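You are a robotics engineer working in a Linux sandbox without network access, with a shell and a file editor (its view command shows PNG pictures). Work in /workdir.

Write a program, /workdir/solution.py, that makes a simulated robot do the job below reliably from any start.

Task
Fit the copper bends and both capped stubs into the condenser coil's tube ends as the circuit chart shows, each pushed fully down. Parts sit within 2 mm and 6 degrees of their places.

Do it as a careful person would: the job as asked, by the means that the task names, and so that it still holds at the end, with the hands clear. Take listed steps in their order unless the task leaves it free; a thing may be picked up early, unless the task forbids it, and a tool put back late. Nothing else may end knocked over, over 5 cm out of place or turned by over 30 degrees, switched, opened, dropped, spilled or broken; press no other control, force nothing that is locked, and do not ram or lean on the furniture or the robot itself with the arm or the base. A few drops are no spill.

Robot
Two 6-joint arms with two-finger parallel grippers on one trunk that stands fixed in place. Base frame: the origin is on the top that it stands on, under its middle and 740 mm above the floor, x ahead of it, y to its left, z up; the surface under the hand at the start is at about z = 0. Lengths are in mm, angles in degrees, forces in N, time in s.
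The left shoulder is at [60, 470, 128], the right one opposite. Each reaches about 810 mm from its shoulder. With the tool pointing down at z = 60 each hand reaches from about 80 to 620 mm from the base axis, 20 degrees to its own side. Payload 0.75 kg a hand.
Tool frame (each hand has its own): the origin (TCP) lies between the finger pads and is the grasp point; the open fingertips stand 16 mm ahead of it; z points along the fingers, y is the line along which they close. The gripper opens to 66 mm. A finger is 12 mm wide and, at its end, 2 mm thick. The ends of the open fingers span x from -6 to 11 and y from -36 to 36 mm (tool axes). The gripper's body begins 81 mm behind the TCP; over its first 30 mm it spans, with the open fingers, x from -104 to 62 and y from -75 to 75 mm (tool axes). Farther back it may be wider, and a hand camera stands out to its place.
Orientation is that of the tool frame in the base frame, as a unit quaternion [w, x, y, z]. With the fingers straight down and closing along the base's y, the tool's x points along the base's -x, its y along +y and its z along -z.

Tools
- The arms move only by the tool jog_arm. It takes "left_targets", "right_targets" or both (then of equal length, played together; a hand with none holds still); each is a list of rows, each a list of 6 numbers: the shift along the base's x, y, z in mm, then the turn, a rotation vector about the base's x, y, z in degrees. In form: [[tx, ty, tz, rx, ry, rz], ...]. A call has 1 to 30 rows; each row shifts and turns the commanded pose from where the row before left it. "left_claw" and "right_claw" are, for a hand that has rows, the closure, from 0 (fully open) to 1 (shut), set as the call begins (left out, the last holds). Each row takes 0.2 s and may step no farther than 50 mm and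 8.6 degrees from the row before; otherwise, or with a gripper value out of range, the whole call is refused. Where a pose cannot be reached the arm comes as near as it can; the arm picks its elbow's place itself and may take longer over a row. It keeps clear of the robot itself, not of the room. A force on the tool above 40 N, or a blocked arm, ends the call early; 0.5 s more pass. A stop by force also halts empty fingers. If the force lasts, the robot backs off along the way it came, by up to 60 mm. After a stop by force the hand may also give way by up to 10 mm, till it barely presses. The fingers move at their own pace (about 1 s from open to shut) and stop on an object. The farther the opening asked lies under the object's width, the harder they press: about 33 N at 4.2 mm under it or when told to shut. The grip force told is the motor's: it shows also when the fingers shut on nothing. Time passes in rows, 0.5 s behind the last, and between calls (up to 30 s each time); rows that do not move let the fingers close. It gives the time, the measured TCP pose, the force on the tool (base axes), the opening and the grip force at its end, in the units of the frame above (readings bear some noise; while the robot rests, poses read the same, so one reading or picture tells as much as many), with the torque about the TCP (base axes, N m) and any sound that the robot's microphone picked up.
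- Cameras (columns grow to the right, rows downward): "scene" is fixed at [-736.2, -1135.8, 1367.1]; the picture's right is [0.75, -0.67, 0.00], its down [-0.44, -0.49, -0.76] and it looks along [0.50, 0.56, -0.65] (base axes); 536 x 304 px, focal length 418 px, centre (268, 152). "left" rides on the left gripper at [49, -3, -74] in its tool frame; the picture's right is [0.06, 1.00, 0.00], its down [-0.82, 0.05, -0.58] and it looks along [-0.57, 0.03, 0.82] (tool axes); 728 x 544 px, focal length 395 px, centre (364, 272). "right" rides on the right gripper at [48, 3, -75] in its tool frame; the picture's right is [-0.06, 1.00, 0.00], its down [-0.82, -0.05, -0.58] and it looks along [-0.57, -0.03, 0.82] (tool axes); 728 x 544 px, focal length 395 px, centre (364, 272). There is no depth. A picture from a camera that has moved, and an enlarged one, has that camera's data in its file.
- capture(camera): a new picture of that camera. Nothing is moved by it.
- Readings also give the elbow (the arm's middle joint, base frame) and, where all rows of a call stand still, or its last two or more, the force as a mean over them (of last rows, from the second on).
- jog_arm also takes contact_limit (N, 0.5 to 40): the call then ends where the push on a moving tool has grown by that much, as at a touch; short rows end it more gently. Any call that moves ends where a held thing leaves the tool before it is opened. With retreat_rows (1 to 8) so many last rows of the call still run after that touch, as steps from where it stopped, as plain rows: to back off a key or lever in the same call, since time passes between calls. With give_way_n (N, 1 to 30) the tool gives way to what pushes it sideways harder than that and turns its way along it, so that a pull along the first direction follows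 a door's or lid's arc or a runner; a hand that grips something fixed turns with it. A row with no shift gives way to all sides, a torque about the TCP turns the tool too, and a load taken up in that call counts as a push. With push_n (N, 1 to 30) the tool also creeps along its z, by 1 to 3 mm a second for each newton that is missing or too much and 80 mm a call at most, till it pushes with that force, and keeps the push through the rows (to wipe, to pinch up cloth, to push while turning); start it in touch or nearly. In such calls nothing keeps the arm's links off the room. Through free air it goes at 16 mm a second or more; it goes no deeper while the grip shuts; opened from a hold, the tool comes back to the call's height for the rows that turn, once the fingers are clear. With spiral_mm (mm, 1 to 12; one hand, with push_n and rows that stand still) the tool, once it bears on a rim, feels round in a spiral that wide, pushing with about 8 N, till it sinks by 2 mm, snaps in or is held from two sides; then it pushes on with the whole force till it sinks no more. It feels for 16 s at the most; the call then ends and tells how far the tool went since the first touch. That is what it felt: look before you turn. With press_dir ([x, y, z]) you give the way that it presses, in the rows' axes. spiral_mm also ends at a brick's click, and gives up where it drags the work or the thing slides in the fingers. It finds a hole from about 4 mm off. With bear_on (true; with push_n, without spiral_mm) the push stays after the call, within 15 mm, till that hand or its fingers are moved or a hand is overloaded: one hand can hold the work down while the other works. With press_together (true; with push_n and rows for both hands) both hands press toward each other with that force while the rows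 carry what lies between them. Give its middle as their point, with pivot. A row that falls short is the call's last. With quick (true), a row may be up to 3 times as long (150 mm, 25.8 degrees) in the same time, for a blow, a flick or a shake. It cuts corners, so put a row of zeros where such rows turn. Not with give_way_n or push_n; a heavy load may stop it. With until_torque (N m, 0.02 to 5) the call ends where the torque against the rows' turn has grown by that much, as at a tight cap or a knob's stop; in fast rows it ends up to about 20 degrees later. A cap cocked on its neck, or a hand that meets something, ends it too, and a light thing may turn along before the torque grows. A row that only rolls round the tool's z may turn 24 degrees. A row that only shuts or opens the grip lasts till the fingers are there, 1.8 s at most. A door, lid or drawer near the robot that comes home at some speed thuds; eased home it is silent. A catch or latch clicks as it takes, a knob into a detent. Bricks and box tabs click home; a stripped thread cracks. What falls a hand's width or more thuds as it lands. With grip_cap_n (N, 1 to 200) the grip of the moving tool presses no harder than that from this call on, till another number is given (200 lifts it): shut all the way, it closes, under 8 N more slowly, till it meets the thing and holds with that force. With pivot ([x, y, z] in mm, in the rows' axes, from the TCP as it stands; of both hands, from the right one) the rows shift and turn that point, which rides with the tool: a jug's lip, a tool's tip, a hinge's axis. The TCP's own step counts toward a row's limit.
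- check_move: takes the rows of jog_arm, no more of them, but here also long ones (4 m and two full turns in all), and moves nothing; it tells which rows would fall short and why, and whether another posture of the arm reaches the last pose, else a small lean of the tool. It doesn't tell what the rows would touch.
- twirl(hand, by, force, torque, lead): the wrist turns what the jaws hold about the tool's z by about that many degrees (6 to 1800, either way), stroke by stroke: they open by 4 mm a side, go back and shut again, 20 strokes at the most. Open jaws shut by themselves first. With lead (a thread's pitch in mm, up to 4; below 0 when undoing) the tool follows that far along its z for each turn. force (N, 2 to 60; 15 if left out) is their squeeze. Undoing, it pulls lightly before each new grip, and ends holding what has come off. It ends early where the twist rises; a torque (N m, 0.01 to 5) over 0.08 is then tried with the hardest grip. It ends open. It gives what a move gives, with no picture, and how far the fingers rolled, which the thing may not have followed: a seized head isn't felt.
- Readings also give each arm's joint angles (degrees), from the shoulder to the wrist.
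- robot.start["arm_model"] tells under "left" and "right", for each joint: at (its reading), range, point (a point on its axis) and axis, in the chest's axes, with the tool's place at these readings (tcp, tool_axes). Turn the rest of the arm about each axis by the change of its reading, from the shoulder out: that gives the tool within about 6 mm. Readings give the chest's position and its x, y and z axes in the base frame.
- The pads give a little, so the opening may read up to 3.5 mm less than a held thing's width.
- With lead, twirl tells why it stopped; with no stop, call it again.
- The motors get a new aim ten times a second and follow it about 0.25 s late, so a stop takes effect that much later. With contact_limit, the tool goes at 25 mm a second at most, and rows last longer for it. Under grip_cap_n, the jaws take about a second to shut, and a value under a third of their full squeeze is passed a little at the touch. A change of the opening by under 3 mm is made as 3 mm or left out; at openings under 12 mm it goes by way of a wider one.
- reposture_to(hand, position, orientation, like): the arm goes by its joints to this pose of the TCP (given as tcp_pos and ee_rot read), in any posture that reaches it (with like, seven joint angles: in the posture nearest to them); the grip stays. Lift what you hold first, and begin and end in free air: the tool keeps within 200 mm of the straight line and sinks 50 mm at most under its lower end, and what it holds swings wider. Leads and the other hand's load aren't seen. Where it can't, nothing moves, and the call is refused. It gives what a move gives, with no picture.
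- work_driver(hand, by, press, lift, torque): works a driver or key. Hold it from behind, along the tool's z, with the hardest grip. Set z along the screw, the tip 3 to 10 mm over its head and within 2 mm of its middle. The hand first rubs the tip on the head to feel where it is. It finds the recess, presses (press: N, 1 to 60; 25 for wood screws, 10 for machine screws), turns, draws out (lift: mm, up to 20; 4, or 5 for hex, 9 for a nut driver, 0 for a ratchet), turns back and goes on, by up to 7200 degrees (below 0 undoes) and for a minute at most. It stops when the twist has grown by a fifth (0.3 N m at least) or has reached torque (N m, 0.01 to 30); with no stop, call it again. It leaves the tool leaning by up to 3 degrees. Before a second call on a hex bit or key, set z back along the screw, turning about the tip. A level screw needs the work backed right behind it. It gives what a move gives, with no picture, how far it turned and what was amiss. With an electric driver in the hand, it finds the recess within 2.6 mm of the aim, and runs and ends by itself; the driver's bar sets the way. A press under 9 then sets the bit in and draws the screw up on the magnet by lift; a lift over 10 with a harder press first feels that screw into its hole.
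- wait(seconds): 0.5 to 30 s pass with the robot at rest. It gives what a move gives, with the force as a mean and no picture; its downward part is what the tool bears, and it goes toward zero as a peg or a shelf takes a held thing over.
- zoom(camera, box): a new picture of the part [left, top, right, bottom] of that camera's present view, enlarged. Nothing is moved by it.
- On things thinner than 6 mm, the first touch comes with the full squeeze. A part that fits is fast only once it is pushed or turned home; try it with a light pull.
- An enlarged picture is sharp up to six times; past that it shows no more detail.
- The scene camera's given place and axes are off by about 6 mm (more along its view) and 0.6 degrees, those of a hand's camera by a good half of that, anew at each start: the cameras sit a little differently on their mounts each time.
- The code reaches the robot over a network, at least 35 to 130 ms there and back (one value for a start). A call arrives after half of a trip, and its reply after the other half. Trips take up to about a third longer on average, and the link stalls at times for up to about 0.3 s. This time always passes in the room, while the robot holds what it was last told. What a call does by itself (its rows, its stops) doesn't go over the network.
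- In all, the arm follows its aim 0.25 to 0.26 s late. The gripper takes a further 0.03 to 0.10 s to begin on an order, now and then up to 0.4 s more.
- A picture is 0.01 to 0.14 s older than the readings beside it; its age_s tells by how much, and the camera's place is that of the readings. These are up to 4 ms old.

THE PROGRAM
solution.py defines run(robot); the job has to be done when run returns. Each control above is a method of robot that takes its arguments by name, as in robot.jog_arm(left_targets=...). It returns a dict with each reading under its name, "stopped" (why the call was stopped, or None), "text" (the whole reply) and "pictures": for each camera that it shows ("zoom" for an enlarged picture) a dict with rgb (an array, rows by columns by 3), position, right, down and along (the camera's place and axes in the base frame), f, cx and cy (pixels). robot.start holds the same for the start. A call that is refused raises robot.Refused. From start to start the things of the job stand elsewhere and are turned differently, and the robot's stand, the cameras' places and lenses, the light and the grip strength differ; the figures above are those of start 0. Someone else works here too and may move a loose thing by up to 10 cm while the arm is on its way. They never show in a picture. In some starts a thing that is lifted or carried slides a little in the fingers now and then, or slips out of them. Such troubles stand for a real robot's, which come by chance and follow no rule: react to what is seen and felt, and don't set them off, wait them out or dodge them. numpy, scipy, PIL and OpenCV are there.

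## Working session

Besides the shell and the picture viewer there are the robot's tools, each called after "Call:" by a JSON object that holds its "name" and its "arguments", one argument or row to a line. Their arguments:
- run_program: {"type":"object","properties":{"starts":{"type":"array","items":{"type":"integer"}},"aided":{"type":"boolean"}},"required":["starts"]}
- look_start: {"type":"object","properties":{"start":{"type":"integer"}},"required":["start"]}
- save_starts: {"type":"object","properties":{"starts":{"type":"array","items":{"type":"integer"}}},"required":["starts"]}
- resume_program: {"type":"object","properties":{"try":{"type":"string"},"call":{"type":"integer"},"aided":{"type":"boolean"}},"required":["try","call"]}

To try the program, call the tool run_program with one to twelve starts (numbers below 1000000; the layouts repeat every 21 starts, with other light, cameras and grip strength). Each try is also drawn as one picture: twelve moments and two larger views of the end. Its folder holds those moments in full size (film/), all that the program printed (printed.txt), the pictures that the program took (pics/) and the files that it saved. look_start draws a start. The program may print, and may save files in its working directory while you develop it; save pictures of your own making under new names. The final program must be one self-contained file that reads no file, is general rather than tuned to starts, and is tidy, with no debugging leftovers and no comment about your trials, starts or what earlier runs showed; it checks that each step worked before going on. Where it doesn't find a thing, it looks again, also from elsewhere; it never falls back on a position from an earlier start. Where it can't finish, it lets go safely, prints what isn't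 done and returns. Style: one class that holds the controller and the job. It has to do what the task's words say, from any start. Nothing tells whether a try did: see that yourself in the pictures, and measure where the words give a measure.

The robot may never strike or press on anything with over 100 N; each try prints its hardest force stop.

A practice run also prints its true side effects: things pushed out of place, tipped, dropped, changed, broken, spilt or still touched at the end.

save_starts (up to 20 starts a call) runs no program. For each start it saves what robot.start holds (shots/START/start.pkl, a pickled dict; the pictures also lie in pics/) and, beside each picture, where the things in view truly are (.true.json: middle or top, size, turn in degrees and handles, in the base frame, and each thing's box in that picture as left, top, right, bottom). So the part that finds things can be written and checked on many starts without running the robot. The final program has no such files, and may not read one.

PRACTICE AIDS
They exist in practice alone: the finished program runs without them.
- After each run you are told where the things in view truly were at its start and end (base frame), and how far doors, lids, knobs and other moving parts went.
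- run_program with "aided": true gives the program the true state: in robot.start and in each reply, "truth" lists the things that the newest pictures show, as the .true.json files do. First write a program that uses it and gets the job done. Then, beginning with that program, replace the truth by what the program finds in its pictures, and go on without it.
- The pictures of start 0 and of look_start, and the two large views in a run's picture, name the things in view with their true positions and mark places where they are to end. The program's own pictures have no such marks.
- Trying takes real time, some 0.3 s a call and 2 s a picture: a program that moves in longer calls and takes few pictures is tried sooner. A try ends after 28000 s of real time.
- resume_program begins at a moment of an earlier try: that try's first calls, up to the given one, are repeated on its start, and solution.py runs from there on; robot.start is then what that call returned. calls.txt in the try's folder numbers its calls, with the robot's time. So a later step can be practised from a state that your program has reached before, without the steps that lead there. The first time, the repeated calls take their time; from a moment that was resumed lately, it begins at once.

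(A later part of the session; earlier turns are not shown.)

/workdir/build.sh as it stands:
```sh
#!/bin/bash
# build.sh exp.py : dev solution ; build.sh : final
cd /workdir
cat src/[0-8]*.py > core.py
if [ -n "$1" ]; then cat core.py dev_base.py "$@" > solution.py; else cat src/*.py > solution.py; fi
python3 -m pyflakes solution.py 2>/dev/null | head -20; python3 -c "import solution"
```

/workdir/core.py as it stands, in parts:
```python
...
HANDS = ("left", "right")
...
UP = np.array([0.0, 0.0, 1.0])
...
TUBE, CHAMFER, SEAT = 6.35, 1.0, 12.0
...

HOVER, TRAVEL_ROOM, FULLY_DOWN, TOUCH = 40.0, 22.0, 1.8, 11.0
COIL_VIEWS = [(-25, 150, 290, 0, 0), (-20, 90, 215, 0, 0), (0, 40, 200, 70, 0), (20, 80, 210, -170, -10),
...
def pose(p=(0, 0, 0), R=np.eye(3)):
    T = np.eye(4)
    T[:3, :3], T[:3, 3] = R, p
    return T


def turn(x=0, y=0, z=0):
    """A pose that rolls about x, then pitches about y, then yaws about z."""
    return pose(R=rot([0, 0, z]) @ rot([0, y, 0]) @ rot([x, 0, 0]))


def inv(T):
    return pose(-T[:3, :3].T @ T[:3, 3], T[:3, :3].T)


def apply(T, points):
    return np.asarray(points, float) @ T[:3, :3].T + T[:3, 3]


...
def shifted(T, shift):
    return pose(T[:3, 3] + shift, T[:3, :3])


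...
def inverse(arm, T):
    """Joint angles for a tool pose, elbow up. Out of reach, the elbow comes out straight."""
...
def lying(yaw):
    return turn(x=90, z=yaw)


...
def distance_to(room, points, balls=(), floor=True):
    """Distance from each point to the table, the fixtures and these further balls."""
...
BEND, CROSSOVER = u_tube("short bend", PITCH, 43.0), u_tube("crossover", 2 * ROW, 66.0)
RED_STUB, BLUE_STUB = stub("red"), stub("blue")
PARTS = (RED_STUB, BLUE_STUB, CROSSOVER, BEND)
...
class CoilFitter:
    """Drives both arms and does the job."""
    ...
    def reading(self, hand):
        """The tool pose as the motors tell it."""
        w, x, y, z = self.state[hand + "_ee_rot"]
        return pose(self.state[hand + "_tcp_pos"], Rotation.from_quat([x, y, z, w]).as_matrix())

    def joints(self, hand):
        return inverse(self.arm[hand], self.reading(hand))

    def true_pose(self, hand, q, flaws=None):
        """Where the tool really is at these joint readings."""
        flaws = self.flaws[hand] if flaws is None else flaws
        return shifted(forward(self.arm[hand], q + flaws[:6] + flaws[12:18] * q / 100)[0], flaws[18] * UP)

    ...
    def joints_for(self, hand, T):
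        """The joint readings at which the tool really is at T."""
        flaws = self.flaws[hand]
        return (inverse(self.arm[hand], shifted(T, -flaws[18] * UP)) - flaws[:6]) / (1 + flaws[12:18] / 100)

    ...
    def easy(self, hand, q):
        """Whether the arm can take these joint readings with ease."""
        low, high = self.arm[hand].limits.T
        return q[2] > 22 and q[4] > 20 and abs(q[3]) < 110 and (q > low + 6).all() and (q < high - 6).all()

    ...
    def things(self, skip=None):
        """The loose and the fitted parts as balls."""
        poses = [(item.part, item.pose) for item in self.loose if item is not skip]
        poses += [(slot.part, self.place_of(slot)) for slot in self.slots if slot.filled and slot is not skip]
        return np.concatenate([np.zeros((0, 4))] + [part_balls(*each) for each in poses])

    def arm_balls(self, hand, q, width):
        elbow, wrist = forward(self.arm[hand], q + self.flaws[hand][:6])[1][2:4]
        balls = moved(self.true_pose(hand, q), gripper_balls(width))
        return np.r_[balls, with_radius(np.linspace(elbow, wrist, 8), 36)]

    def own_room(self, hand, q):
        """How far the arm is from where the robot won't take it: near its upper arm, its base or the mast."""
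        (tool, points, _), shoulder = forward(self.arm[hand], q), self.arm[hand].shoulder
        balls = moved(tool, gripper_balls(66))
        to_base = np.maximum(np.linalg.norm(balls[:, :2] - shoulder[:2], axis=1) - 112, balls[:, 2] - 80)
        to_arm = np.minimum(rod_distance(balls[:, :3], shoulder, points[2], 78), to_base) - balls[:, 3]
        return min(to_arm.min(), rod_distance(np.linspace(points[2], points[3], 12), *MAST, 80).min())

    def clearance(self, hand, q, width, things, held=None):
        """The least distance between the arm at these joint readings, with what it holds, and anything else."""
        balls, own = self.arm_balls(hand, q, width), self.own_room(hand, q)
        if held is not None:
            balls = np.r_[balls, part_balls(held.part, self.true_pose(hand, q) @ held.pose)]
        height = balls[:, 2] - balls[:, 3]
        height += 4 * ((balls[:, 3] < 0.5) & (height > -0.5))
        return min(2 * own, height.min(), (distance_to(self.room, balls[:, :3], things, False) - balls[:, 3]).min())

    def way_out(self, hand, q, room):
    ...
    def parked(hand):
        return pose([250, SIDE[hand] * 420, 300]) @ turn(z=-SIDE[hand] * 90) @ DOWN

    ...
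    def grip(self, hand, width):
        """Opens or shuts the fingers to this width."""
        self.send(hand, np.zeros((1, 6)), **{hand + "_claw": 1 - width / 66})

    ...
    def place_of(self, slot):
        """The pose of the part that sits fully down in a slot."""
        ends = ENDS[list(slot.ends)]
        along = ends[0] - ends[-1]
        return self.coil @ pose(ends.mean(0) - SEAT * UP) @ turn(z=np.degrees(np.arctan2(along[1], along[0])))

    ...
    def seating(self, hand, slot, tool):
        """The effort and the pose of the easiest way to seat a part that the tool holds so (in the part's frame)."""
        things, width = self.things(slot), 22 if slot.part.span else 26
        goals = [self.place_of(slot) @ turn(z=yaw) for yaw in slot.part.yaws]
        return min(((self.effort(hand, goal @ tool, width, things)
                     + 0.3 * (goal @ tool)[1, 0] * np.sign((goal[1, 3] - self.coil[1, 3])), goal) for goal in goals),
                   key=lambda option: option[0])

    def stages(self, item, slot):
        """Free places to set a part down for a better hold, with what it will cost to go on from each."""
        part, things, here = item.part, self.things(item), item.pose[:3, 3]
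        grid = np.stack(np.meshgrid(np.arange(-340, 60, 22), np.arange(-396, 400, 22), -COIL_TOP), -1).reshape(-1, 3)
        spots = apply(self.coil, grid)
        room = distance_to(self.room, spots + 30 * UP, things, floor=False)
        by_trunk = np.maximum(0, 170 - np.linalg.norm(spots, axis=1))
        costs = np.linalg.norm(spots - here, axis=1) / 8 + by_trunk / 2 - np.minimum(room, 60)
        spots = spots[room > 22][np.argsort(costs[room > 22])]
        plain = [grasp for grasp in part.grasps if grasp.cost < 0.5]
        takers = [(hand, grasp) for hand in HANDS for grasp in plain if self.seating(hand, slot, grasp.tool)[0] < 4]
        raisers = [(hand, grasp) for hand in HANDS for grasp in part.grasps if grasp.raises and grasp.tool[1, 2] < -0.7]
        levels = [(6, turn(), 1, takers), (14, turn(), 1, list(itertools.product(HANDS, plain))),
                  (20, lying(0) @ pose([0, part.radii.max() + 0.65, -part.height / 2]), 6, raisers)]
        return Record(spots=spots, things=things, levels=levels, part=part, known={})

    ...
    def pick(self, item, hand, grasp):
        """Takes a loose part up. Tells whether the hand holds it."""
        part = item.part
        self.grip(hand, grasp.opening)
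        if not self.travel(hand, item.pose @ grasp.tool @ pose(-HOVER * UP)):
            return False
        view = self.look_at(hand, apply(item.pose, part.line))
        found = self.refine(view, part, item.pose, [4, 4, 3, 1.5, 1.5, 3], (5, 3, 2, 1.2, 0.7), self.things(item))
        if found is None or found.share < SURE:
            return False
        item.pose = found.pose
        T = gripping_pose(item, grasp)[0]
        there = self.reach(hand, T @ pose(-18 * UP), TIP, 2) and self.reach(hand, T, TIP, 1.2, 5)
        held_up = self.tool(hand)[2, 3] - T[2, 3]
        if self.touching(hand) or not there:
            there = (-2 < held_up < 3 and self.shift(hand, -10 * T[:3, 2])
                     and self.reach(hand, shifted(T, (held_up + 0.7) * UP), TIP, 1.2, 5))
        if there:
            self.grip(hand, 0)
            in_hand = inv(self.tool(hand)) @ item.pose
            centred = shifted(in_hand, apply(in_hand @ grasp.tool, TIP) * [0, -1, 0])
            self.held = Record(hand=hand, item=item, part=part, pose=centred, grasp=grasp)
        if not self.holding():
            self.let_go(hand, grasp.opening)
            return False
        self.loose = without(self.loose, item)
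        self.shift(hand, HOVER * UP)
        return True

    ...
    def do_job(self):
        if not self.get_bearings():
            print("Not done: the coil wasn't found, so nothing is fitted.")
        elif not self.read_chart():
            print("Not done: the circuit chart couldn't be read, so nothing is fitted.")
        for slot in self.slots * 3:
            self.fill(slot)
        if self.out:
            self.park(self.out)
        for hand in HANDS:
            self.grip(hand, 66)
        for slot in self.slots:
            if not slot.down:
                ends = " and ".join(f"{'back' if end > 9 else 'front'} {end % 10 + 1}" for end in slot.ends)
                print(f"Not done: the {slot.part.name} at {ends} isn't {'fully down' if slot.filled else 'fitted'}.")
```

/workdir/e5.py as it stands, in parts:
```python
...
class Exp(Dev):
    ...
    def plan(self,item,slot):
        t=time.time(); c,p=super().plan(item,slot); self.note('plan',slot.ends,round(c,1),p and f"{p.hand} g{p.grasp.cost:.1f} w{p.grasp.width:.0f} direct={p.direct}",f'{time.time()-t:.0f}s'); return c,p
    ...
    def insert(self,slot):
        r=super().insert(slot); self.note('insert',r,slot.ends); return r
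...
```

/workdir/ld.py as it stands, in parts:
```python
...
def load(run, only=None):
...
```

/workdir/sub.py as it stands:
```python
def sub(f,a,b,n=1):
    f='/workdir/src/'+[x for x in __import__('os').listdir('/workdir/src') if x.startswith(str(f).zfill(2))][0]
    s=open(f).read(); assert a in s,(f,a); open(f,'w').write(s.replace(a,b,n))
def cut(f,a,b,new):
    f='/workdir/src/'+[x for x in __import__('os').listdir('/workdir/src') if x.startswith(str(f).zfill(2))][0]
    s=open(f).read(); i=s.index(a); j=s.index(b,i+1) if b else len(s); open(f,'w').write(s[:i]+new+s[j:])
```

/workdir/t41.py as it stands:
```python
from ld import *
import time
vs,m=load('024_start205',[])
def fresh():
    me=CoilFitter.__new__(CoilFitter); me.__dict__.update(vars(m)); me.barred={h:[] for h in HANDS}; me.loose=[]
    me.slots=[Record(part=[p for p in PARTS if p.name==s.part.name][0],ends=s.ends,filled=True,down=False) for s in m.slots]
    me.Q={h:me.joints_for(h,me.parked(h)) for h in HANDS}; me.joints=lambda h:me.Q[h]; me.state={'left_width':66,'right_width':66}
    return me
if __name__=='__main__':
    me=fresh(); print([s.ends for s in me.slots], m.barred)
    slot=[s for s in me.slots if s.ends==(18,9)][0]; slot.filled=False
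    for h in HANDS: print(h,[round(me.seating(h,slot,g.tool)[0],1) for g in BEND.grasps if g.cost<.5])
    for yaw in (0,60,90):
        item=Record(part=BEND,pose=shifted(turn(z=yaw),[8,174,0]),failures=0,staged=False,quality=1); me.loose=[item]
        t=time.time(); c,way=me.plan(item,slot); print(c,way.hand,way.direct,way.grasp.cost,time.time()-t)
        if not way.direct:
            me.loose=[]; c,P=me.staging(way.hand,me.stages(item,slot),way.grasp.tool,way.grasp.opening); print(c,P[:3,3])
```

```bash
cd /workdir; cat > t42.py <<'E'
from t41 import *
me=fresh()
slot=[s for s in me.slots if s.ends==(18,9)][0]
for s in me.slots[7:]: s.filled=False
print(me.place_of(slot))
for h in HANDS:
    print(h,[(round(g.cost,1),round(float(me.seating(h,slot,g.tool)[0]),1)) for g in BEND.grasps if g.straight])
for g in BEND.grasps[:2]:
    for yaw in (0,180):
        T=me.place_of(slot)@turn(z=yaw)@g.tool
        for W in (T,shifted(T,40*UP)):
            q=me.joints_for('right',W); print(q.round(0),me.easy('right',q),me.own_room('right',q),me.clearance('right',q,22,me.things(slot)))
print(me.arm['right'].limits)
print([(round(g.cost,1),g.straight) for g in BEND.grasps[:30]])
E
python3 t42.py
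```

```text
[[   0.87   -0.5     0.    284.04]
 [   0.5     0.87    0.   -199.47]
 [   0.      0.      1.    125.  ]
 [   0.      0.      0.      1.  ]]
left [(np.float64(0.0), inf), (np.float64(0.0), inf), (np.float64(0.6), inf), (np.float64(0.6), inf), (np.float64(0.8), inf), (np.float64(0.8), inf), (np.float64(1.4), inf), (np.float64(1.4), inf), (np.float64(1.4), inf), (np.float64(1.4), inf), (np.float64(1.5), inf), (np.float64(1.5), inf), (np.float64(2.0), inf), (np.float64(2.0), inf), (np.float64(2.0), inf), (np.float64(2.0), inf), (np.float64(2.1), inf), (np.float64(2.1), inf), (np.float64(2.2), inf), (np.float64(2.2), inf), (np.float64(2.2), inf), (np.float64(2.2), inf), (np.float64(2.9), inf), (np.float64(2.9), inf), (np.float64(2.9), inf), (np.float64(2.9), inf), (np.float64(3.5), inf), (np.float64(3.5), inf), (np.float64(3.5), inf), (np.float64(3.5), inf)]
right [(np.float64(0.0), 0.1), (np.float64(0.0), 0.1), (np.float64(0.6), 0.1), (np.float64(0.6), 0.1), (np.float64(0.8), 0.2), (np.float64(0.8), 0.2), (np.float64(1.4), 0.1), (np.float64(1.4), 0.1), (np.float64(1.4), 0.1), (np.float64(1.4), 0.1), (np.float64(1.5), 0.1), (np.float64(1.5), 0.1), (np.float64(2.0), 0.1), (np.float64(2.0), 0.1), (np.float64(2.0), 0.1), (np.float64(2.0), 0.1), (np.float64(2.1), 0.1), (np.float64(2.1), 0.1), (np.float64(2.2), 0.2), (np.float64(2.2), 0.2), (np.float64(2.2), 0.2), (np.float64(2.2), 0.2), (np.float64(2.9), 0.1), (np.float64(2.9), 0.1), (np.float64(2.9), 0.1), (np.float64(2.9), 0.1), (np.float64(3.5), -0.1), (np.float64(3.5), 0.1), (np.float64(3.5), 0.1), (np.float64(3.5), -0.1)]
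[  48.   20.   81.    3.   94. -165.] True 104.78901090254226 12.107140711329555
[  48.   19.   74.    3.  102. -164.] True 96.09474290835072 34.38413594138192
[ 54.   2. 102.  -7.  65.  24.] True 149.85820145147963 12.107140711329526
[54.  1. 95. -7. 72. 23.] True 176.0462438609418 35.54968941804109
[ 54.   2. 102.  -7.  65.  24.] True 149.85820145147963 12.107140711329526
[54.  1. 95. -7. 72. 23.] True 176.04624386094184 35.54968941804109
[  48.   20.   81.    3.   94. -165.] True 104.78901090254226 12.107140711329555
[  48.   19.   74.    3.  102. -164.] True 96.09474290835075 34.38413594138194
[[-175.    175.  ]
 [ -92.77   81.23]
 [  -9.23  166.77]
 [-175.    175.  ]
 [-105.    126.  ]
 [-175.    175.  ]]
[(np.float64(0.0), True), (np.float64(0.0), True), (np.float64(0.6), True), (np.float64(0.6), True), (np.float64(0.8), True), (np.float64(0.8), True), (np.float64(1.4), True), (np.float64(1.4), True), (np.float64(1.4), True), (np.float64(1.4), True), (np.float64(1.5), True), (np.float64(1.5), True), (np.float64(2.0), True), (np.float64(2.0), True), (np.float64(2.0), True), (np.float64(2.0), True), (np.float64(2.1), True), (np.float64(2.1), True), (np.float64(2.2), True), (np.float64(2.2), True), (np.float64(2.2), True), (np.float64(2.2), True), (np.float64(2.5), False), (np.float64(2.5), False), (np.float64(2.5), False), (np.float64(2.5), False), (np.float64(2.5), False), (np.float64(2.5), False), (np.float64(2.5), False), (np.float64(2.5), False)]
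```

```bash
cd /workdir; cat cl.py; python3 cl.py 024_start205 199 206 | cut -c1-220; python3 cl.py 024_start205 212 218 | cut -c1-220;  python3 cl.py 024_start205 225 233 | cut -c1-220; sed -n '/^173 /,/^293 /p' runs/024_start205/log.txt | cut -c1-220
```

```text
from ld import *
import sys
run=sys.argv[1]; a,b=map(int,sys.argv[2:4]); vs,me=load(run,[])
for k in range(a,min(b+1,len(me.calls)+1)):
    name,kw,r=me.calls[k-1]
    if name!='jog_arm': print(k,name,kw); continue
    h='left' if 'left_targets' in kw else 'right'; rows=np.array(kw[h+'_targets'])
    print(k,h,len(rows),rows.sum(0).round(1),{x:y for x,y in kw.items() if 'targets' not in x},'->',r[h+'_tcp_pos'],r[h+'_joint angles'],'F',r[h+'_force'],'w',r[h+'_width'],r['stopped'] or '', r['text'].split('chest axes')[-1].split('\n',1)[-1][:150].replace('\n',' '))
199 left 30 [  8.   23.3 -26.5  67.3  16.8 193.7] {} -> [52.7, 166.7, 97.9] [71.5, 4.2, 0.0, 118.3, 32.1, 76.6, 22.1] F [0.4, -1.8, 2.3] w 65.5  : [[1.0, 0.0, 0.0], [0.0, 1.0, 0.0], [0.0, 0.0, 1.0]]
200 left 10 [  3.9  -2.6 -48.8  18.2   3.9  28.4] {} -> [55.4, 166.0, 47.5] [67.9, 11.4, 0.0, 123.2, 39.3, 69.5, 44.0] F [2.0, -2.1, 1.8] w 65.5  : [[1.0, 0.0, 0.0], [0.0, 1.0, 0.0], [0.0, 0.0, 1.0]]
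201 zoom {'camera': 'left', 'box': [198, 59, 518, 299]}
202 left 4 [-13.    2.7 -19.4  -1.4   1.    0.1] {} -> [43.4, 168.1, 29.7] [69.2, 13.1, 0.0, 125.9, 42.6, 65.5, 40.2] F [2.2, -1.4, 2.8] w 65.5  : [[1.0, 0.0, 0.0], [0.0, 1.0, 0.0], [0.0, 0.0, 1.0]]
203 left 5 [-11.8   1.  -15.   -0.2  -0.1   0. ] {} -> [35.5, 161.9, 25.4] [70.5, 13.6, 0.0, 126.5, 45.0, 63.1, 41.9] F [4.8, -4.9, 28.2] w 65.5  : [[1.0, 0.0, 0.0001], [0.0, 1.0, 0.0002], [-0.0001, -0.0002, 1.0]]
204 left 1 [0. 0. 0. 0. 0. 0.] {'left_claw': 0.045454545454545414} -> [35.1, 161.8, 25.4] [70.5, 13.6, 0.0, 126.5, 45.1, 63.1, 42.0] F [4.3, -4.6, 29.1] w 65.5  : [[1.0, 0.0, 0.0001], [0.0, 1.0, 0.0002], [-0.0001, -0.000
205 left 5 [28.5 -3.8 37.7 -1.3 -0.6  0.1] {} -> [57.3, 169.7, 45.9] [66.7, 11.2, 0.0, 124.5, 40.5, 69.0, 41.3] F [-0.4, 0.8, -6.7] w 65.5  : [[1.0, 0.0, 0.0], [0.0, 1.0, 0.0], [0.0, 0.0, 1.0]]
206 left 1 [0. 0. 0. 0. 0. 0.] {'left_claw': 0.0} -> [57.4, 169.6, 46.1] [66.7, 11.2, 0.0, 124.4, 40.5, 69.0, 41.3] F [-1.7, -0.1, -6.8] w 65.5  : [[1.0, 0.0, 0.0], [0.0, 1.0, 0.0], [0.0, 0.0, 1.0]]
212 zoom {'camera': 'left', 'box': [202, 72, 512, 304]}
213 left 4 [-12.3   2.9 -22.2   0.8   2.   -0.8] {} -> [42.2, 170.8, 30.8] [69.2, 11.8, 0.0, 127.4, 43.3, 64.2, 38.8] F [1.1, -0.4, 4.3] w 65.5  : [[1.0, 0.0, 0.0], [0.0, 1.0, 0.0], [0.0, 0.0, 1.0]]
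214 left 2 [ 1.8 -4.3  6.6 -1.1 -0.7 -0.2] {} -> [42.0, 170.6, 30.8] [69.2, 11.9, 0.0, 127.4, 43.3, 64.2, 38.9] F [-0.2, 1.3, -4.1] w 65.5  : [[1.0, 0.0, 0.0], [0.0, 1.0, 0.0], [0.0, 0.0, 1.0]]
215 left 2 [ 1.3 -3.1  2.  -0.5 -0.3 -0. ] {} -> [43.3, 167.9, 31.8] [69.2, 11.8, 0.0, 126.9, 43.1, 64.2, 39.2] F [0.4, -0.9, -5.5] w 65.5  : [[1.0, 0.0, 0.0], [0.0, 1.0, 0.0], [0.0, 0.0, 1.0]]
216 left 5 [-13.5   4.5 -19.4   1.1   0.6   0.1] {} -> [33.3, 163.2, 26.0] [71.1, 12.4, 0.0, 127.6, 45.3, 61.7, 39.7] F [2.3, -4.1, 19.9] w 65.5  : [[1.0, 0.0, 0.0001], [0.0, 1.0, 0.0001], [-0.0001, -0.0001, 1.0]]
217 left 1 [0. 0. 0. 0. 0. 0.] {'left_claw': 0.045454545454545414} -> [33.3, 163.2, 25.9] [71.1, 12.4, 0.0, 127.6, 45.3, 61.6, 39.7] F [2.8, -3.9, 20.0] w 65.5  : [[1.0, 0.0, 0.0001], [0.0, 1.0, 0.0001], [-0.0001, -0.000
218 left 6 [27.9 -3.3 38.2 -1.3 -0.6  0. ] {} -> [56.0, 166.8, 49.5] [67.2, 10.0, 0.0, 124.8, 40.8, 68.0, 40.8] F [-1.6, -1.0, -6.4] w 65.5  : [[1.0, 0.0, 0.0], [0.0, 1.0, 0.0], [0.0, 0.0, 1.0]]
225 zoom {'camera': 'left', 'box': [214, 81, 515, 306]}
226 left 5 [-13.    3.2 -24.4  -0.1   0.9  -1.3] {} -> [45.3, 171.2, 28.1] [68.2, 13.1, 0.0, 126.9, 43.4, 65.1, 36.7] F [1.6, -1.1, 4.8] w 65.5  : [[1.0, 0.0, 0.0], [0.0, 1.0, 0.0], [0.0, 0.0, 1.0]]
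227 left 2 [-0.1 -5.3  7.2 -0.3 -0.3  1. ] {} -> [43.1, 170.3, 28.7] [68.5, 13.1, 0.0, 126.9, 43.9, 65.1, 37.7] F [0.5, 0.9, -4.0] w 65.5  : [[1.0, 0.0, 0.0], [0.0, 1.0, 0.0], [0.0, 0.0, 1.0]]
228 left 2 [ 1.5 -2.7  3.8 -0.3 -0.4  0. ] {} -> [43.6, 167.8, 30.3] [68.6, 13.0, 0.0, 126.4, 43.7, 65.3, 38.6] F [-0.3, 0.1, -6.1] w 65.5  : [[1.0, 0.0, 0.0], [0.0, 1.0, 0.0], [0.0, 0.0, 1.0]]
229 left 5 [-13.7   4.8 -17.8   0.9   0.5  -0. ] {} -> [32.6, 168.8, 20.2] [70.5, 13.9, 0.0, 127.8, 45.4, 62.8, 37.5] F [1.2, -1.4, 3.7] w 65.5  : [[1.0, 0.0, 0.0], [0.0, 1.0, 0.0], [0.0, 0.0, 1.0]]
230 left 2 [ 1.8 -5.1  0.3 -0.8 -0.4  0.1] {} -> [32.5, 168.4, 19.7] [70.5, 14.0, 0.0, 127.8, 45.5, 62.7, 36.9] F [-0.7, 10.3, 9.6] w 65.1  : [[1.0, 0.0, 0.0], [0.0, 1.0, 0.0001], [0.0, -0.0001, 1.0]]
231 left 1 [0. 0. 0. 0. 0. 0.] {'left_claw': 1.0} -> [32.4, 166.7, 19.9] [70.5, 14.1, 0.0, 127.7, 46.0, 62.4, 37.3] F [0.5, 5.6, 6.3] w 49.3  : [[1.0, 0.0, 0.0], [0.0, 1.0, 0.0], [0.0, 0.0, 1.0]]
232 left 5 [ 0.   0.9 44.8 -0.8 -0.3 -0.5] {} -> [32.2, 168.5, 55.8] [70.5, 8.4, 0.0, 126.3, 43.2, 67.7, 42.7] F [-0.4, 0.1, -6.9] w 49.3  : [[1.0, 0.0, 0.0], [0.0, 1.0, 0.0], [0.0, 0.0, 1.0]]
233 zoom {'camera': 'left', 'box': [173, 104, 546, 383]}
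173 326s inspect True short[187.8, -60.6, 6.5]y158t91 v173 n7 [(197, 0.93)] best[(197, 0.93)] TRUE[183.0, -64.0, 6.0]y158t91
173 326s plan (13, 4) 25.5 left g4.0 w13 direct=False 3s
183 351s pick True short[185.8, -63.2, 7.3]y158t92 v177 n1 [(174, 0.94)] best[(174, 0.94)] w 12.9 [-0.8, -0.1, -0.2, -0.2, 0.1, 0.2]
184 351s  hold True [0.5, -0.2, -0.8, -0.1, 0.5, -1.9] v184 n5 [(116, 0.99)] best[(116, 0.99)] short[186.3, -62.3, 42.3]y160t91 TRUE[184.0, -63.0, 41.0]y159t91
186 356s  hold True [-0.0, 0.0, 0.1, 0.2, -0.7, 0.0] v186 n5 [(113, 1.0)] best[(113, 1.0)] short[34.5, 173.0, 63.8]y90t92 TRUE[33.0, 173.0, 61.0]y90t91
189 362s  press 3 from [10.3, 173.1, 12.5] to [9.7, 170.5, 8.5] F [0.6, 2.1, 6.8] w 12.9
190 364s  press 3 from [9.7, 170.5, 8.5] to [9.7, 170.3, 8.5] F [0.8, 2.0, 7.0] w 12.9
193 368s put_down short[31.2, 170.3, 6.4]y90t90
197 372s inspect True short[33.3, 171.0, 7.2]y89t91 v197 n4 [(193, 0.88)] best[(195, 0.9)] TRUE[31.0, 171.0, 6.0]y89t91
197 372s plan (13, 4) 9.6 left g2.5 w51 direct=False 3s
203 390s  REACH FAILED left [33.8, 171.4, 15.3] [3.3, -5.7, 6.4, 1.4, 0.4, 2.9]
205 393s pick False short[33.5, 171.4, 7.4]y89t93 v201 n1 [(211, 0.97)] best[(211, 0.97)] w 65.5 False
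209 397s inspect True short[34.3, 169.3, 7.7]y89t91 v209 n7 [(195, 1.0)] best[(200, 1.0)] TRUE[31.0, 171.0, 6.0]y89t91
209 397s plan (13, 4) 10.2 left g2.5 w51 direct=False 3s
216 410s  REACH FAILED left [33.7, 171.3, 15.2] [1.2, -4.4, 7.1, -0.1, -0.0, 1.4]
218 413s pick False short[33.4, 171.3, 7.3]y89t93 v212 n1 [(208, 0.94)] best[(208, 0.94)] w 65.5 False
222 416s inspect True short[34.6, 170.5, 7.6]y89t93 v222 n5 [(199, 0.96)] best[(204, 0.98)] TRUE[31.0, 171.0, 6.0]y89t91
222 416s plan (13, 4) 11.1 left g2.5 w51 direct=False 3s
232 432s pick True short[34.0, 171.6, 7.3]y89t94 v225 n1 [(211, 0.97)] best[(211, 0.97)] w 49.3 [-1.3, 0.0, 0.4, -0.3, -0.3, 0.2]
233 432s  hold True [1.6, -0.2, 0.0, 0.3, 0.7, -0.2] v233 n5 [(180, 0.96)] best[(182, 0.96)] short[33.2, 171.8, 43.8]y89t94 TRUE[31.0, 171.0, 42.0]y89t91
235 440s  hold True [-0.0, -0.0, -0.3, -0.2, 2.2, -0.4] v235 n32 [(155, 0.82)] best[(145, 0.94)] short[13.8, 171.2, 65.8]y58t2 TRUE[14.0, 173.0, 61.0]y58t5
238 446s  press 3 from [9.4, 171.3, 7.1] to [8.0, 169.2, 5.5] F [4.1, 4.7, 8.0] w 49.3
241 450s put_down short[8.1, 169.5, 21.8]y60t1
245 455s inspect True short[12.6, 169.5, 25.8]y59t1 v245 n3 [(173, 0.97)] best[(174, 0.97)] TRUE[11.0, 171.0, 22.0]y60t0
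245 455s plan (13, 4) 3.7 left g0.0 w13 direct=True 1s
253 471s pick True short[11.6, 169.3, 22.7]y59t1 v248 n1 [(116, 0.99)] best[(116, 0.99)] w 9.4 [-0.9, 0.1, -1.1, -0.2, -0.0, 0.3]
256 477s  hold True [-0.4, 1.2, -3.6, -2.5, -2.4, -0.1] v256 n5 [(70, 0.98)] best[(70, 0.98)] short[284.4, -14.9, 182.2]y31t4 TRUE[281.0, -18.0, 181.0]y30t2
256 477s insert False (13, 4)
257 477s  hold True [0.0, -0.0, -0.1, 0.0, -0.2, 0.0] v257 n5 [(71, 0.97)] best[(72, 0.96)] short[284.4, -14.9, 182.3]y31t4 TRUE[281.0, -18.0, 181.0]y30t2
259 483s  hold True [0.0, -0.1, 0.2, 0.2, 0.3, 0.1] v259 n5 [(70, 0.99)] best[(72, 1.0)] short[9.0, 174.4, 59.3]y-0t1 TRUE[8.0, 175.0, 56.0]y0t2
261 487s  press 3 from [9.7, 174.4, 8.0] to [9.8, 174.6, 3.7] F [-0.4, 1.7, 4.9] w 9.4
262 489s  press 3 from [9.8, 174.6, 3.7] to [9.8, 174.6, 3.5] F [0.5, 0.0, 8.0] w 9.4
265 493s put_down short[9.8, 174.5, 21.5]y-0t0
268 498s  ADDED blue [138.4, 228.7, 17.8]y132t90 0.79 
269 498s inspect True short[11.2, 175.7, 22.7]y0t0 v269 n3 [(142, 0.96)] best[(143, 0.97)] TRUE[9.0, 175.0, 22.0]y1t0
269 498s plan (13, 4) 2.7 left g1.4 w13 direct=True 0s
276 511s pick True short[10.1, 175.2, 22.8]y0t1 v272 n1 [(125, 0.98)] best[(125, 0.98)] w 10.5 [0.5, 0.1, -0.6, -0.2, 0.5, 0.2]
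280 521s  hold True [-0.9, -0.3, -2.3, -0.1, -0.1, 0.1] v280 n5 [(75, 0.98)] best[(77, 1.0)] short[282.2, -12.9, 182.7]y-150t4 TRUE[278.0, -16.0, 181.0]y-150t4
289 534s  push True [-0.1, 0.5, 16.4] 5N[1.2, -1.1, -2.0]F6 10N[1.7, -1.8, -4.0]F14
290 534s  proud 1.32 v290 n3 [(32, 0.94)] best[(53, 0.95)] TRUE[280.0, -12.0, 147.0]y-150t0
293 538s insert True (13, 4)
```

```bash
cd /workdir; cat > solution.py <<'E'
def run(robot):
    robot.capture(camera="left")
    robot.zoom(camera="scene", box=[200,110,340,190])
    robot.capture(camera="right")
E
sed -n 200,205p runs/024_start205/calls.txt
```

```text
200 387.0 s jog_arm
201 387.1 s zoom
202 388.7 s jog_arm
203 390.4 s jog_arm
204 391.2 s jog_arm
205 392.9 s jog_arm
```

Call:
{"name": "resume_program", "arguments": {
  "try": "024_start205",
  "call": 203,
  "aided": true
}}

```text
start 205: the program ran to its end; ended at 391 s after 3 calls; force stops 0; side effects: cc outlet is still touched; picture: runs/025_start205/film.png
truly, at the start (base frame, mm): short copper bend middle [129.0, -236.0, 32.0], turned -108.0 degrees; short copper bend middle [118.0, -160.0, 32.0], turned -139.0 degrees; short copper bend middle [54.0, -72.0, 22.0], turned -83.0 degrees; short copper bend middle [-34.0, 102.0, 22.0], turned 55.0 degrees; short copper bend middle [28.0, 154.0, 22.0], turned 73.0 degrees; short copper bend middle [198.0, -421.0, 22.0], turned 70.0 degrees; short copper bend middle [183.0, -64.0, 6.0], turned 158.0 degrees; short copper bend middle [1.0, -242.0, 22.0], turned 32.0 degrees; tall copper crossover middle [164.0, -308.0, 43.0], turned -90.0 degrees; blue outlet stub middle [116.0, 210.0, 42.0], turned -90.0 degrees; red inlet stub middle [116.0, -310.0, 42.0], turned -90.0 degrees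; leaflet middle [476.0, 416.0, 133.0], turned -71.0 degrees; circuit chart middle [478.0, -505.0, 133.0], turned -106.0 degrees
truly, at the end (base frame, mm): short copper bend middle [129.0, -236.0, 32.0], turned -108.0 degrees; short copper bend middle [118.0, -160.0, 32.0], turned -139.0 degrees; short copper bend middle [263.0, 35.0, 147.0], turned -90.0 degrees; short copper bend middle [297.0, 55.0, 147.0], turned 90.0 degrees; short copper bend middle [280.0, 103.0, 147.0], turned -150.0 degrees; short copper bend middle [198.0, -421.0, 22.0], turned 70.0 degrees; short copper bend middle [31.0, 171.0, 6.0], turned 89.0 degrees; short copper bend middle [1.0, -242.0, 22.0], turned 32.0 degrees; tall copper crossover middle [164.0, -308.0, 43.0], turned -90.0 degrees; blue outlet stub middle [113.0, 208.0, 42.0], turned -88.0 degrees; red inlet stub middle [116.0, -310.0, 42.0], turned -90.0 degrees; circuit chart middle [478.0, -505.0, 133.0], turned -106.0 degrees
```

```bash
cd /workdir; ls runs/025_start205/pics runs/025_start205/film; grep -E "survey|blue" runs/024_start205/log.txt | cut -c1-600
```

```text
runs/025_start205/film:
00_0s.png
01_25s.png
02_55s.png
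03_76s.png
04_99s.png
05_129s.png
06_156s.png
07_198s.png
08_235s.png
09_279s.png
10_348s.png
11_391s.png

runs/025_start205/pics:
241_left.json
241_left.png
242_zoom.json
242_zoom.png
243_right.json
243_right.png
48 114s survey missing 0 blue [121.0, 212.2, 42.0]y0t0 short[122.9, -154.9, 37.3]y45t15 short[185.2, -62.4, 6.4]y156t90 short[57.2, -70.7, 21.5]y100t0 short[-29.8, 102.4, 21.5]y60t0 short[31.7, 155.2, 21.5]y70t0 red s[120.2, -309.3, 42.0]y0t0 cross[168.0, -307.4, 43.0]y90t0 short[5.1, -239.1, 21.5]y30t0 short[133.5, -233.7, 31.5]y70t0 short[203.1, -419.0, 21.5]y70t0
268 498s  ADDED blue [138.4, 228.7, 17.8]y132t90 0.79 
307 564s  REMOVED blue [138.4, 228.7, 17.8]y132t90 
502 875s inspect True blue [125.3, 212.4, 43.3]y-0t16 v502 n3 [(102, 0.9)] best[(102, 0.9)] TRUE[123.0, 211.0, 42.0]y-88t16
509 887s pick True blue [124.6, 212.8, 42.7]y-0t16 v505 n1 [(97, 0.84)] best[(97, 0.84)] w 14.0 [-0.2, 0.4, -3.7, -0.6, 0.5, -0.1]
513 898s  hold True [-0.3, -0.1, -0.5, 0.0, 2.7, -0.2] v513 n48 [(78, 0.9)] best[(78, 0.9)] blue [269.3, 133.3, 192.9]y-120t4 TRUE[265.0, 130.0, 193.0]y152t3
```

View /workdir/runs/025_start205/film.png

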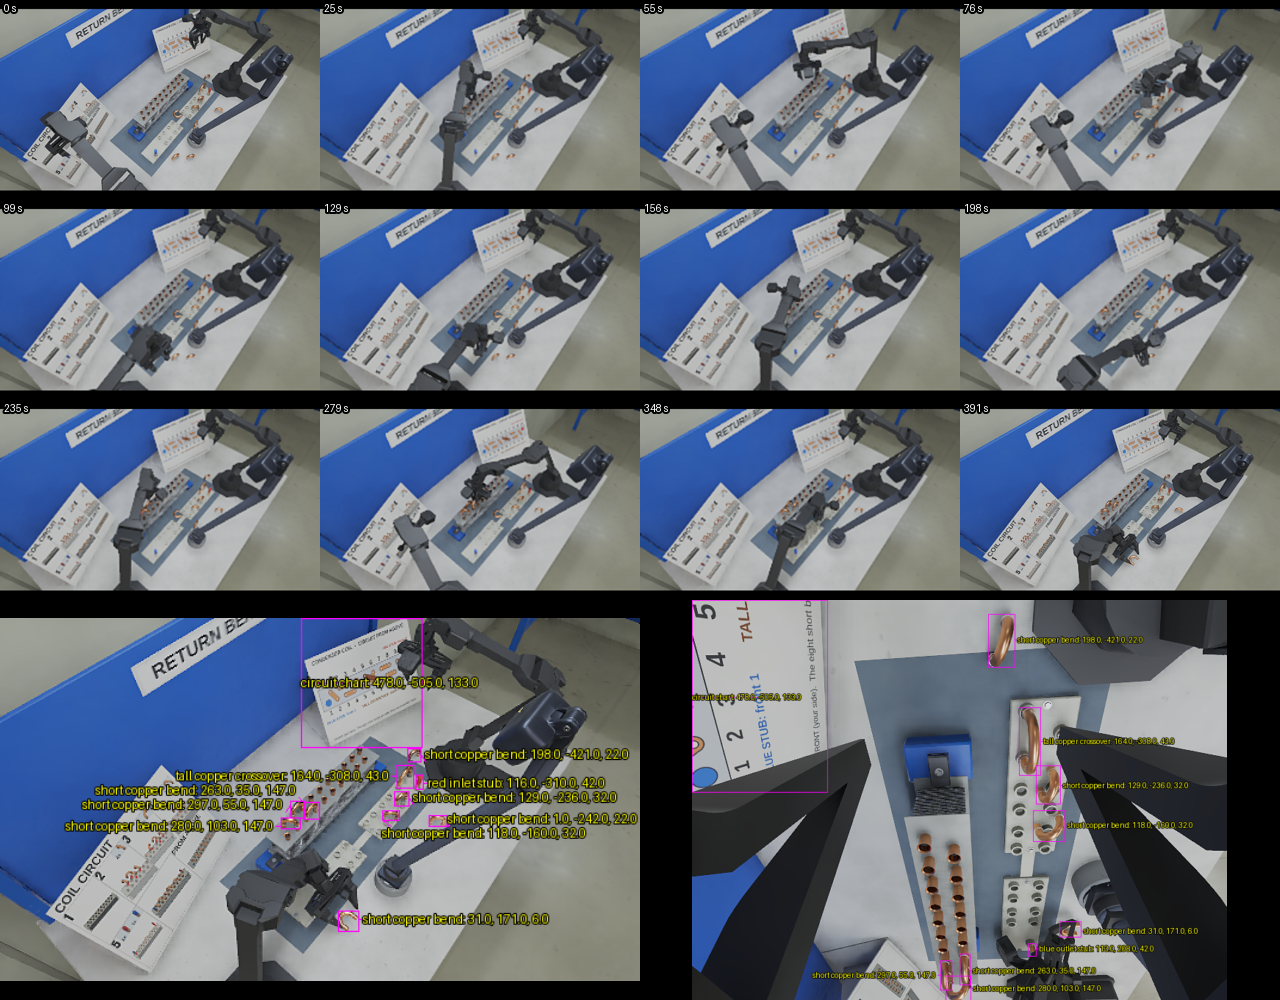

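```bash
cd /workdir; cat > t43.py <<'E'
from t41 import *
me=fresh()
for s in me.slots: s.filled=False
stubT=pose([121,212.2,10]); me.loose=[Record(part=BLUE_STUB,pose=stubT)]
things=me.things()
for k in (202,203,216,229,230):
    r=m.calls[k-1][2]; me.state=dict(r); q=inverse(me.arm['left'],me.reading('left'))
    T=me.true_pose('left',q); balls=me.arm_balls('left',q,66)
    d=(cdist(balls[:,:3],things[:,:3])-things[:,3]-balls[:,3:4]); i,j=np.unravel_index(d.argmin(),d.shape)
    print(k,T[:3,3].round(1),T[:3,2].round(2),T[:3,0].round(2),'clear',me.clearance('left',q,66,things).round(1),'stub',d.min().round(1),'ball',apply(inv(T),balls[i,:3]).round(0),balls[i,3].round(1),'stub pt in tool',apply(inv(T),things[j,:3]).round(0),'top',apply(inv(T),np.array([121,212.2,74])).round(0))
E
python3 t43.py
```

```text
202 [ 45.1 171.6  26.1] [-0.65  0.03 -0.76] [-0.76 -0.    0.65] clear 1.1 stub 1.1 ball [-18.  46. -88.] 3.2 stub pt in tool [-28.  43. -83.] top [-27.  43. -84.]
203 [ 36.9 165.4  21.7] [-0.65  0.   -0.76] [-0.76 -0.04  0.65] clear 5.0 stub 5.0 ball [-18.  46. -88.] 3.2 stub pt in tool [-33.  46. -93.] top [-32.  46. -94.]
216 [ 34.7 166.6  22.4] [-0.64 -0.01 -0.77] [-0.77  0.    0.64] clear 6.7 stub 6.7 ball [-18.  46. -88.] 3.2 stub pt in tool [-35.  45. -94.] top [-34.  45. -95.]
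229 [ 34.  172.4  16.7] [-0.66  0.01 -0.75] [-0.75  0.01  0.66] clear 1.6 stub 1.6 ball [ -18.   46. -104.] 3.7 stub pt in tool [-29.  42. -98.] top [ -28.   42. -100.]
230 [ 33.9 172.   16.2] [-0.66  0.01 -0.75] [-0.75  0.02  0.66] clear 0.7 stub 0.7 ball [ -18.   46. -104.] 3.7 stub pt in tool [-28.  42. -99.] top [ -27.   42. -100.]
```

View /workdir/runs/025_start205/pics/242_zoom.png

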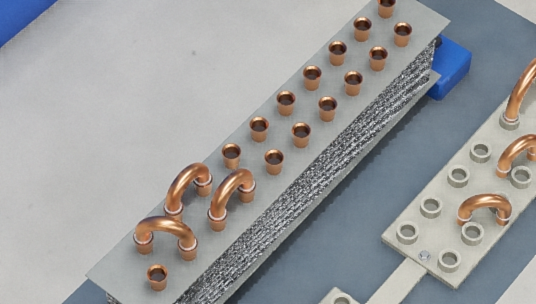

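```bash
cd /workdir; cp core.py tmp/core_before.py; cat > p1.py <<'E'
from sub import *
sub(40,'''        return min(2 * own, height.min(), (distance_to(self.room, balls[:, :3], things, False) - balls[:, 3]).min())
''','''        distance = distance_to(self.room, balls[:, :3], things, False) - balls[:, 3] - BODY_ROOM * (balls[:, 3] > 2.5)
        return min(2 * own, height.min(), distance.min())
''')
sub(0,'HOVER, TRAVEL_ROOM, FULLY_DOWN, TOUCH = 40.0, 22.0, 1.8, 11.0','HOVER, TRAVEL_ROOM, BODY_ROOM, FULLY_DOWN, TOUCH = 40.0, 20.0, 4.0, 1.8, 11.0')
sub(60,'''        takers = [(hand, grasp) for hand in HANDS for grasp in plain if self.seating(hand, slot, grasp.tool)[0] < 4]
''','''        takers = list(itertools.islice(((hand, grasp) for grasp in part.grasps if grasp.straight for hand in HANDS
                                        if self.seating(hand, slot, grasp.tool)[0] < 4), max(4, len(plain))))
''')
sub(70,'''        if there:
            self.grip(hand, 0)
''','''        if not there:
            self.barred[hand].append(self.joints(hand))
        else:
            self.grip(hand, 0)
''')
sub(80,'''        for slot in self.slots * 3:
''','''        for slot in [slot for slot in self.slots if slot.part is BEND] * 2 + self.slots * 3:
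''')
E
PYTHONPATH=. python3 p1.py; ./build.sh e5.py; python3 -c "
from core import *
for p in PARTS: print(p.name,len([g for g in p.grasps if g.cost<.5]),len([g for g in p.grasps if g.straight]))"; python3 t41.py
```

```text
red stub 12 84
blue stub 12 84
crossover 2 30
short bend 2 30
[(10, 1), (11, 12), (2, 3), (13, 4), (5, 15), (16, 17), (7, 8), (18, 9), (14, 6), (0,), (19,)] {'left': [], 'right': []}
left [np.float64(inf), np.float64(inf)]
right [np.float64(inf), np.float64(inf)]
6.485147863137998 left False 0.0 4.563668251037598
6.0 [ 31.91 150.44   0.  ]
6.485147863137998 left False 0.0 4.718244791030884
6.0 [ 31.91 150.44   0.  ]
5.178612026162952 right True 2.0285714285714285 0.4424161911010742
```

```bash
cd /workdir; cat > p2.py <<'E'
from sub import *
sub(60,'''        takers = list(itertools.islice(((hand, grasp) for grasp in part.grasps if grasp.straight for hand in HANDS
                                        if self.seating(hand, slot, grasp.tool)[0] < 4), max(4, len(plain))))
''','''        takers = ((hand, grasp) for grasp in part.grasps for hand in HANDS
                  if grasp.straight and self.seating(hand, slot, grasp.tool)[0] < 4)
''')
sub(60,'''        levels = [(6, turn(), 1, takers), (14, turn(), 1, list(itertools.product(HANDS, plain))),
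''','''        levels = [(6, turn(), 1, list(itertools.islice(takers, 2 * len(plain)))),
                  (14, turn(), 1, list(itertools.product(HANDS, plain))),
''')
E
PYTHONPATH=. python3 p2.py; ./build.sh e5.py
cat > t44.py <<'E'
import sys,importlib,pickle,time,numpy as np
sys.path.insert(0,'tmp'); import core
C=importlib.import_module(sys.argv[1]); globals().update({k:v for k,v in vars(C).items() if not k.startswith('__')})
m=pickle.load(open('runs/021_start113/dev.pkl','rb'))['me']
def fresh():
    me=CoilFitter.__new__(CoilFitter); me.__dict__.update(m); me.barred={h:[] for h in HANDS}; me.loose=[]
    me.slots=[Record(part=[p for p in PARTS if p.name==s.part.name][0],ends=s.ends,filled=False,down=False) for s in m['slots']]
    me.Q={h:me.joints_for(h,me.parked(h)) for h in HANDS}; me.joints=lambda h:me.Q[h]; me.state={'left_width':66,'right_width':66}
    return me
rng=np.random.default_rng(5)
for trial in range(90):
    me=fresh(); k=rng.integers(0,8)
    for s in me.slots[:k]: s.filled=True
    slot=me.slots[k]; behind=trial%3==0
    p=np.array([rng.uniform(320,420),rng.uniform(-330,330),0]) if behind else np.array([rng.uniform(-80,330),rng.uniform(-470,470),0])
    T=turn(z=rng.uniform(0,360)) if rng.random()<.6 else shifted(lying(rng.uniform(0,360)),TUBE*UP); T=shifted(T,p)
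    if distance_to(me.room,apply(T,BEND.line),floor=False).min()<TUBE+3: continue
    item=Record(part=BEND,pose=T,failures=0,staged=False,quality=1); me.loose=[item]
    c,way=me.plan(item,slot)
    print(f"{trial} k{k} {p[:2].round()} {'stand' if T[2,2]>.5 else 'lie'} {c:.1f} {way and way.direct}",flush=True)
E
(timeout 550 python3 t44.py core_before > tmp/mc_a.txt &  timeout 550 python3 t44.py core > tmp/mc_b.txt; wait); paste tmp/mc_a.txt <(awk '{print $(NF-1),$NF}' tmp/mc_b.txt) | awk '{a=$(NF-3);b=$(NF-1); if (a!=b) print}'; wc -l tmp/mc_?.txt; grep -c inf tmp/mc_?.txt
```

```text
0 k5 [401.  10.] stand 3.9 True	4.1 True
3 k7 [410. 227.] stand 9.8 False	9.9 False
8 k2 [  50. -330.] lie 11.4 False	13.8 False
9 k6 [ 400. -175.] stand 4.0 True	5.7 True
15 k5 [ 400. -202.] stand 3.8 True	5.5 True
18 k3 [360.  35.] stand 2.0 True	2.1 True
24 k7 [348. -35.] stand 3.5 True	4.6 True
27 k3 [399. -67.] stand 1.8 True	1.9 True
30 k7 [380. 255.] stand 12.0 False	13.3 False
36 k3 [380. 152.] stand 1.4 True	1.8 True
57 k3 [ 372. -209.] stand 6.0 True	8.5 True
60 k1 [357. 295.] stand 2.8 True	3.1 True
66 k3 [ 388. -200.] lie 26.4 False	27.1 False
72 k7 [348. 155.] lie 26.6 False	29.0 False
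75 k5 [ 379. -210.] stand 11.3 False	12.0 False
79 k0 [ -48. -270.] lie 9.2 False	9.5 False
81 k2 [ 349. -161.] stand 8.9 False	9.8 False
  51 tmp/mc_a.txt
  51 tmp/mc_b.txt
 102 total
tmp/mc_a.txt:0
tmp/mc_b.txt:0
```

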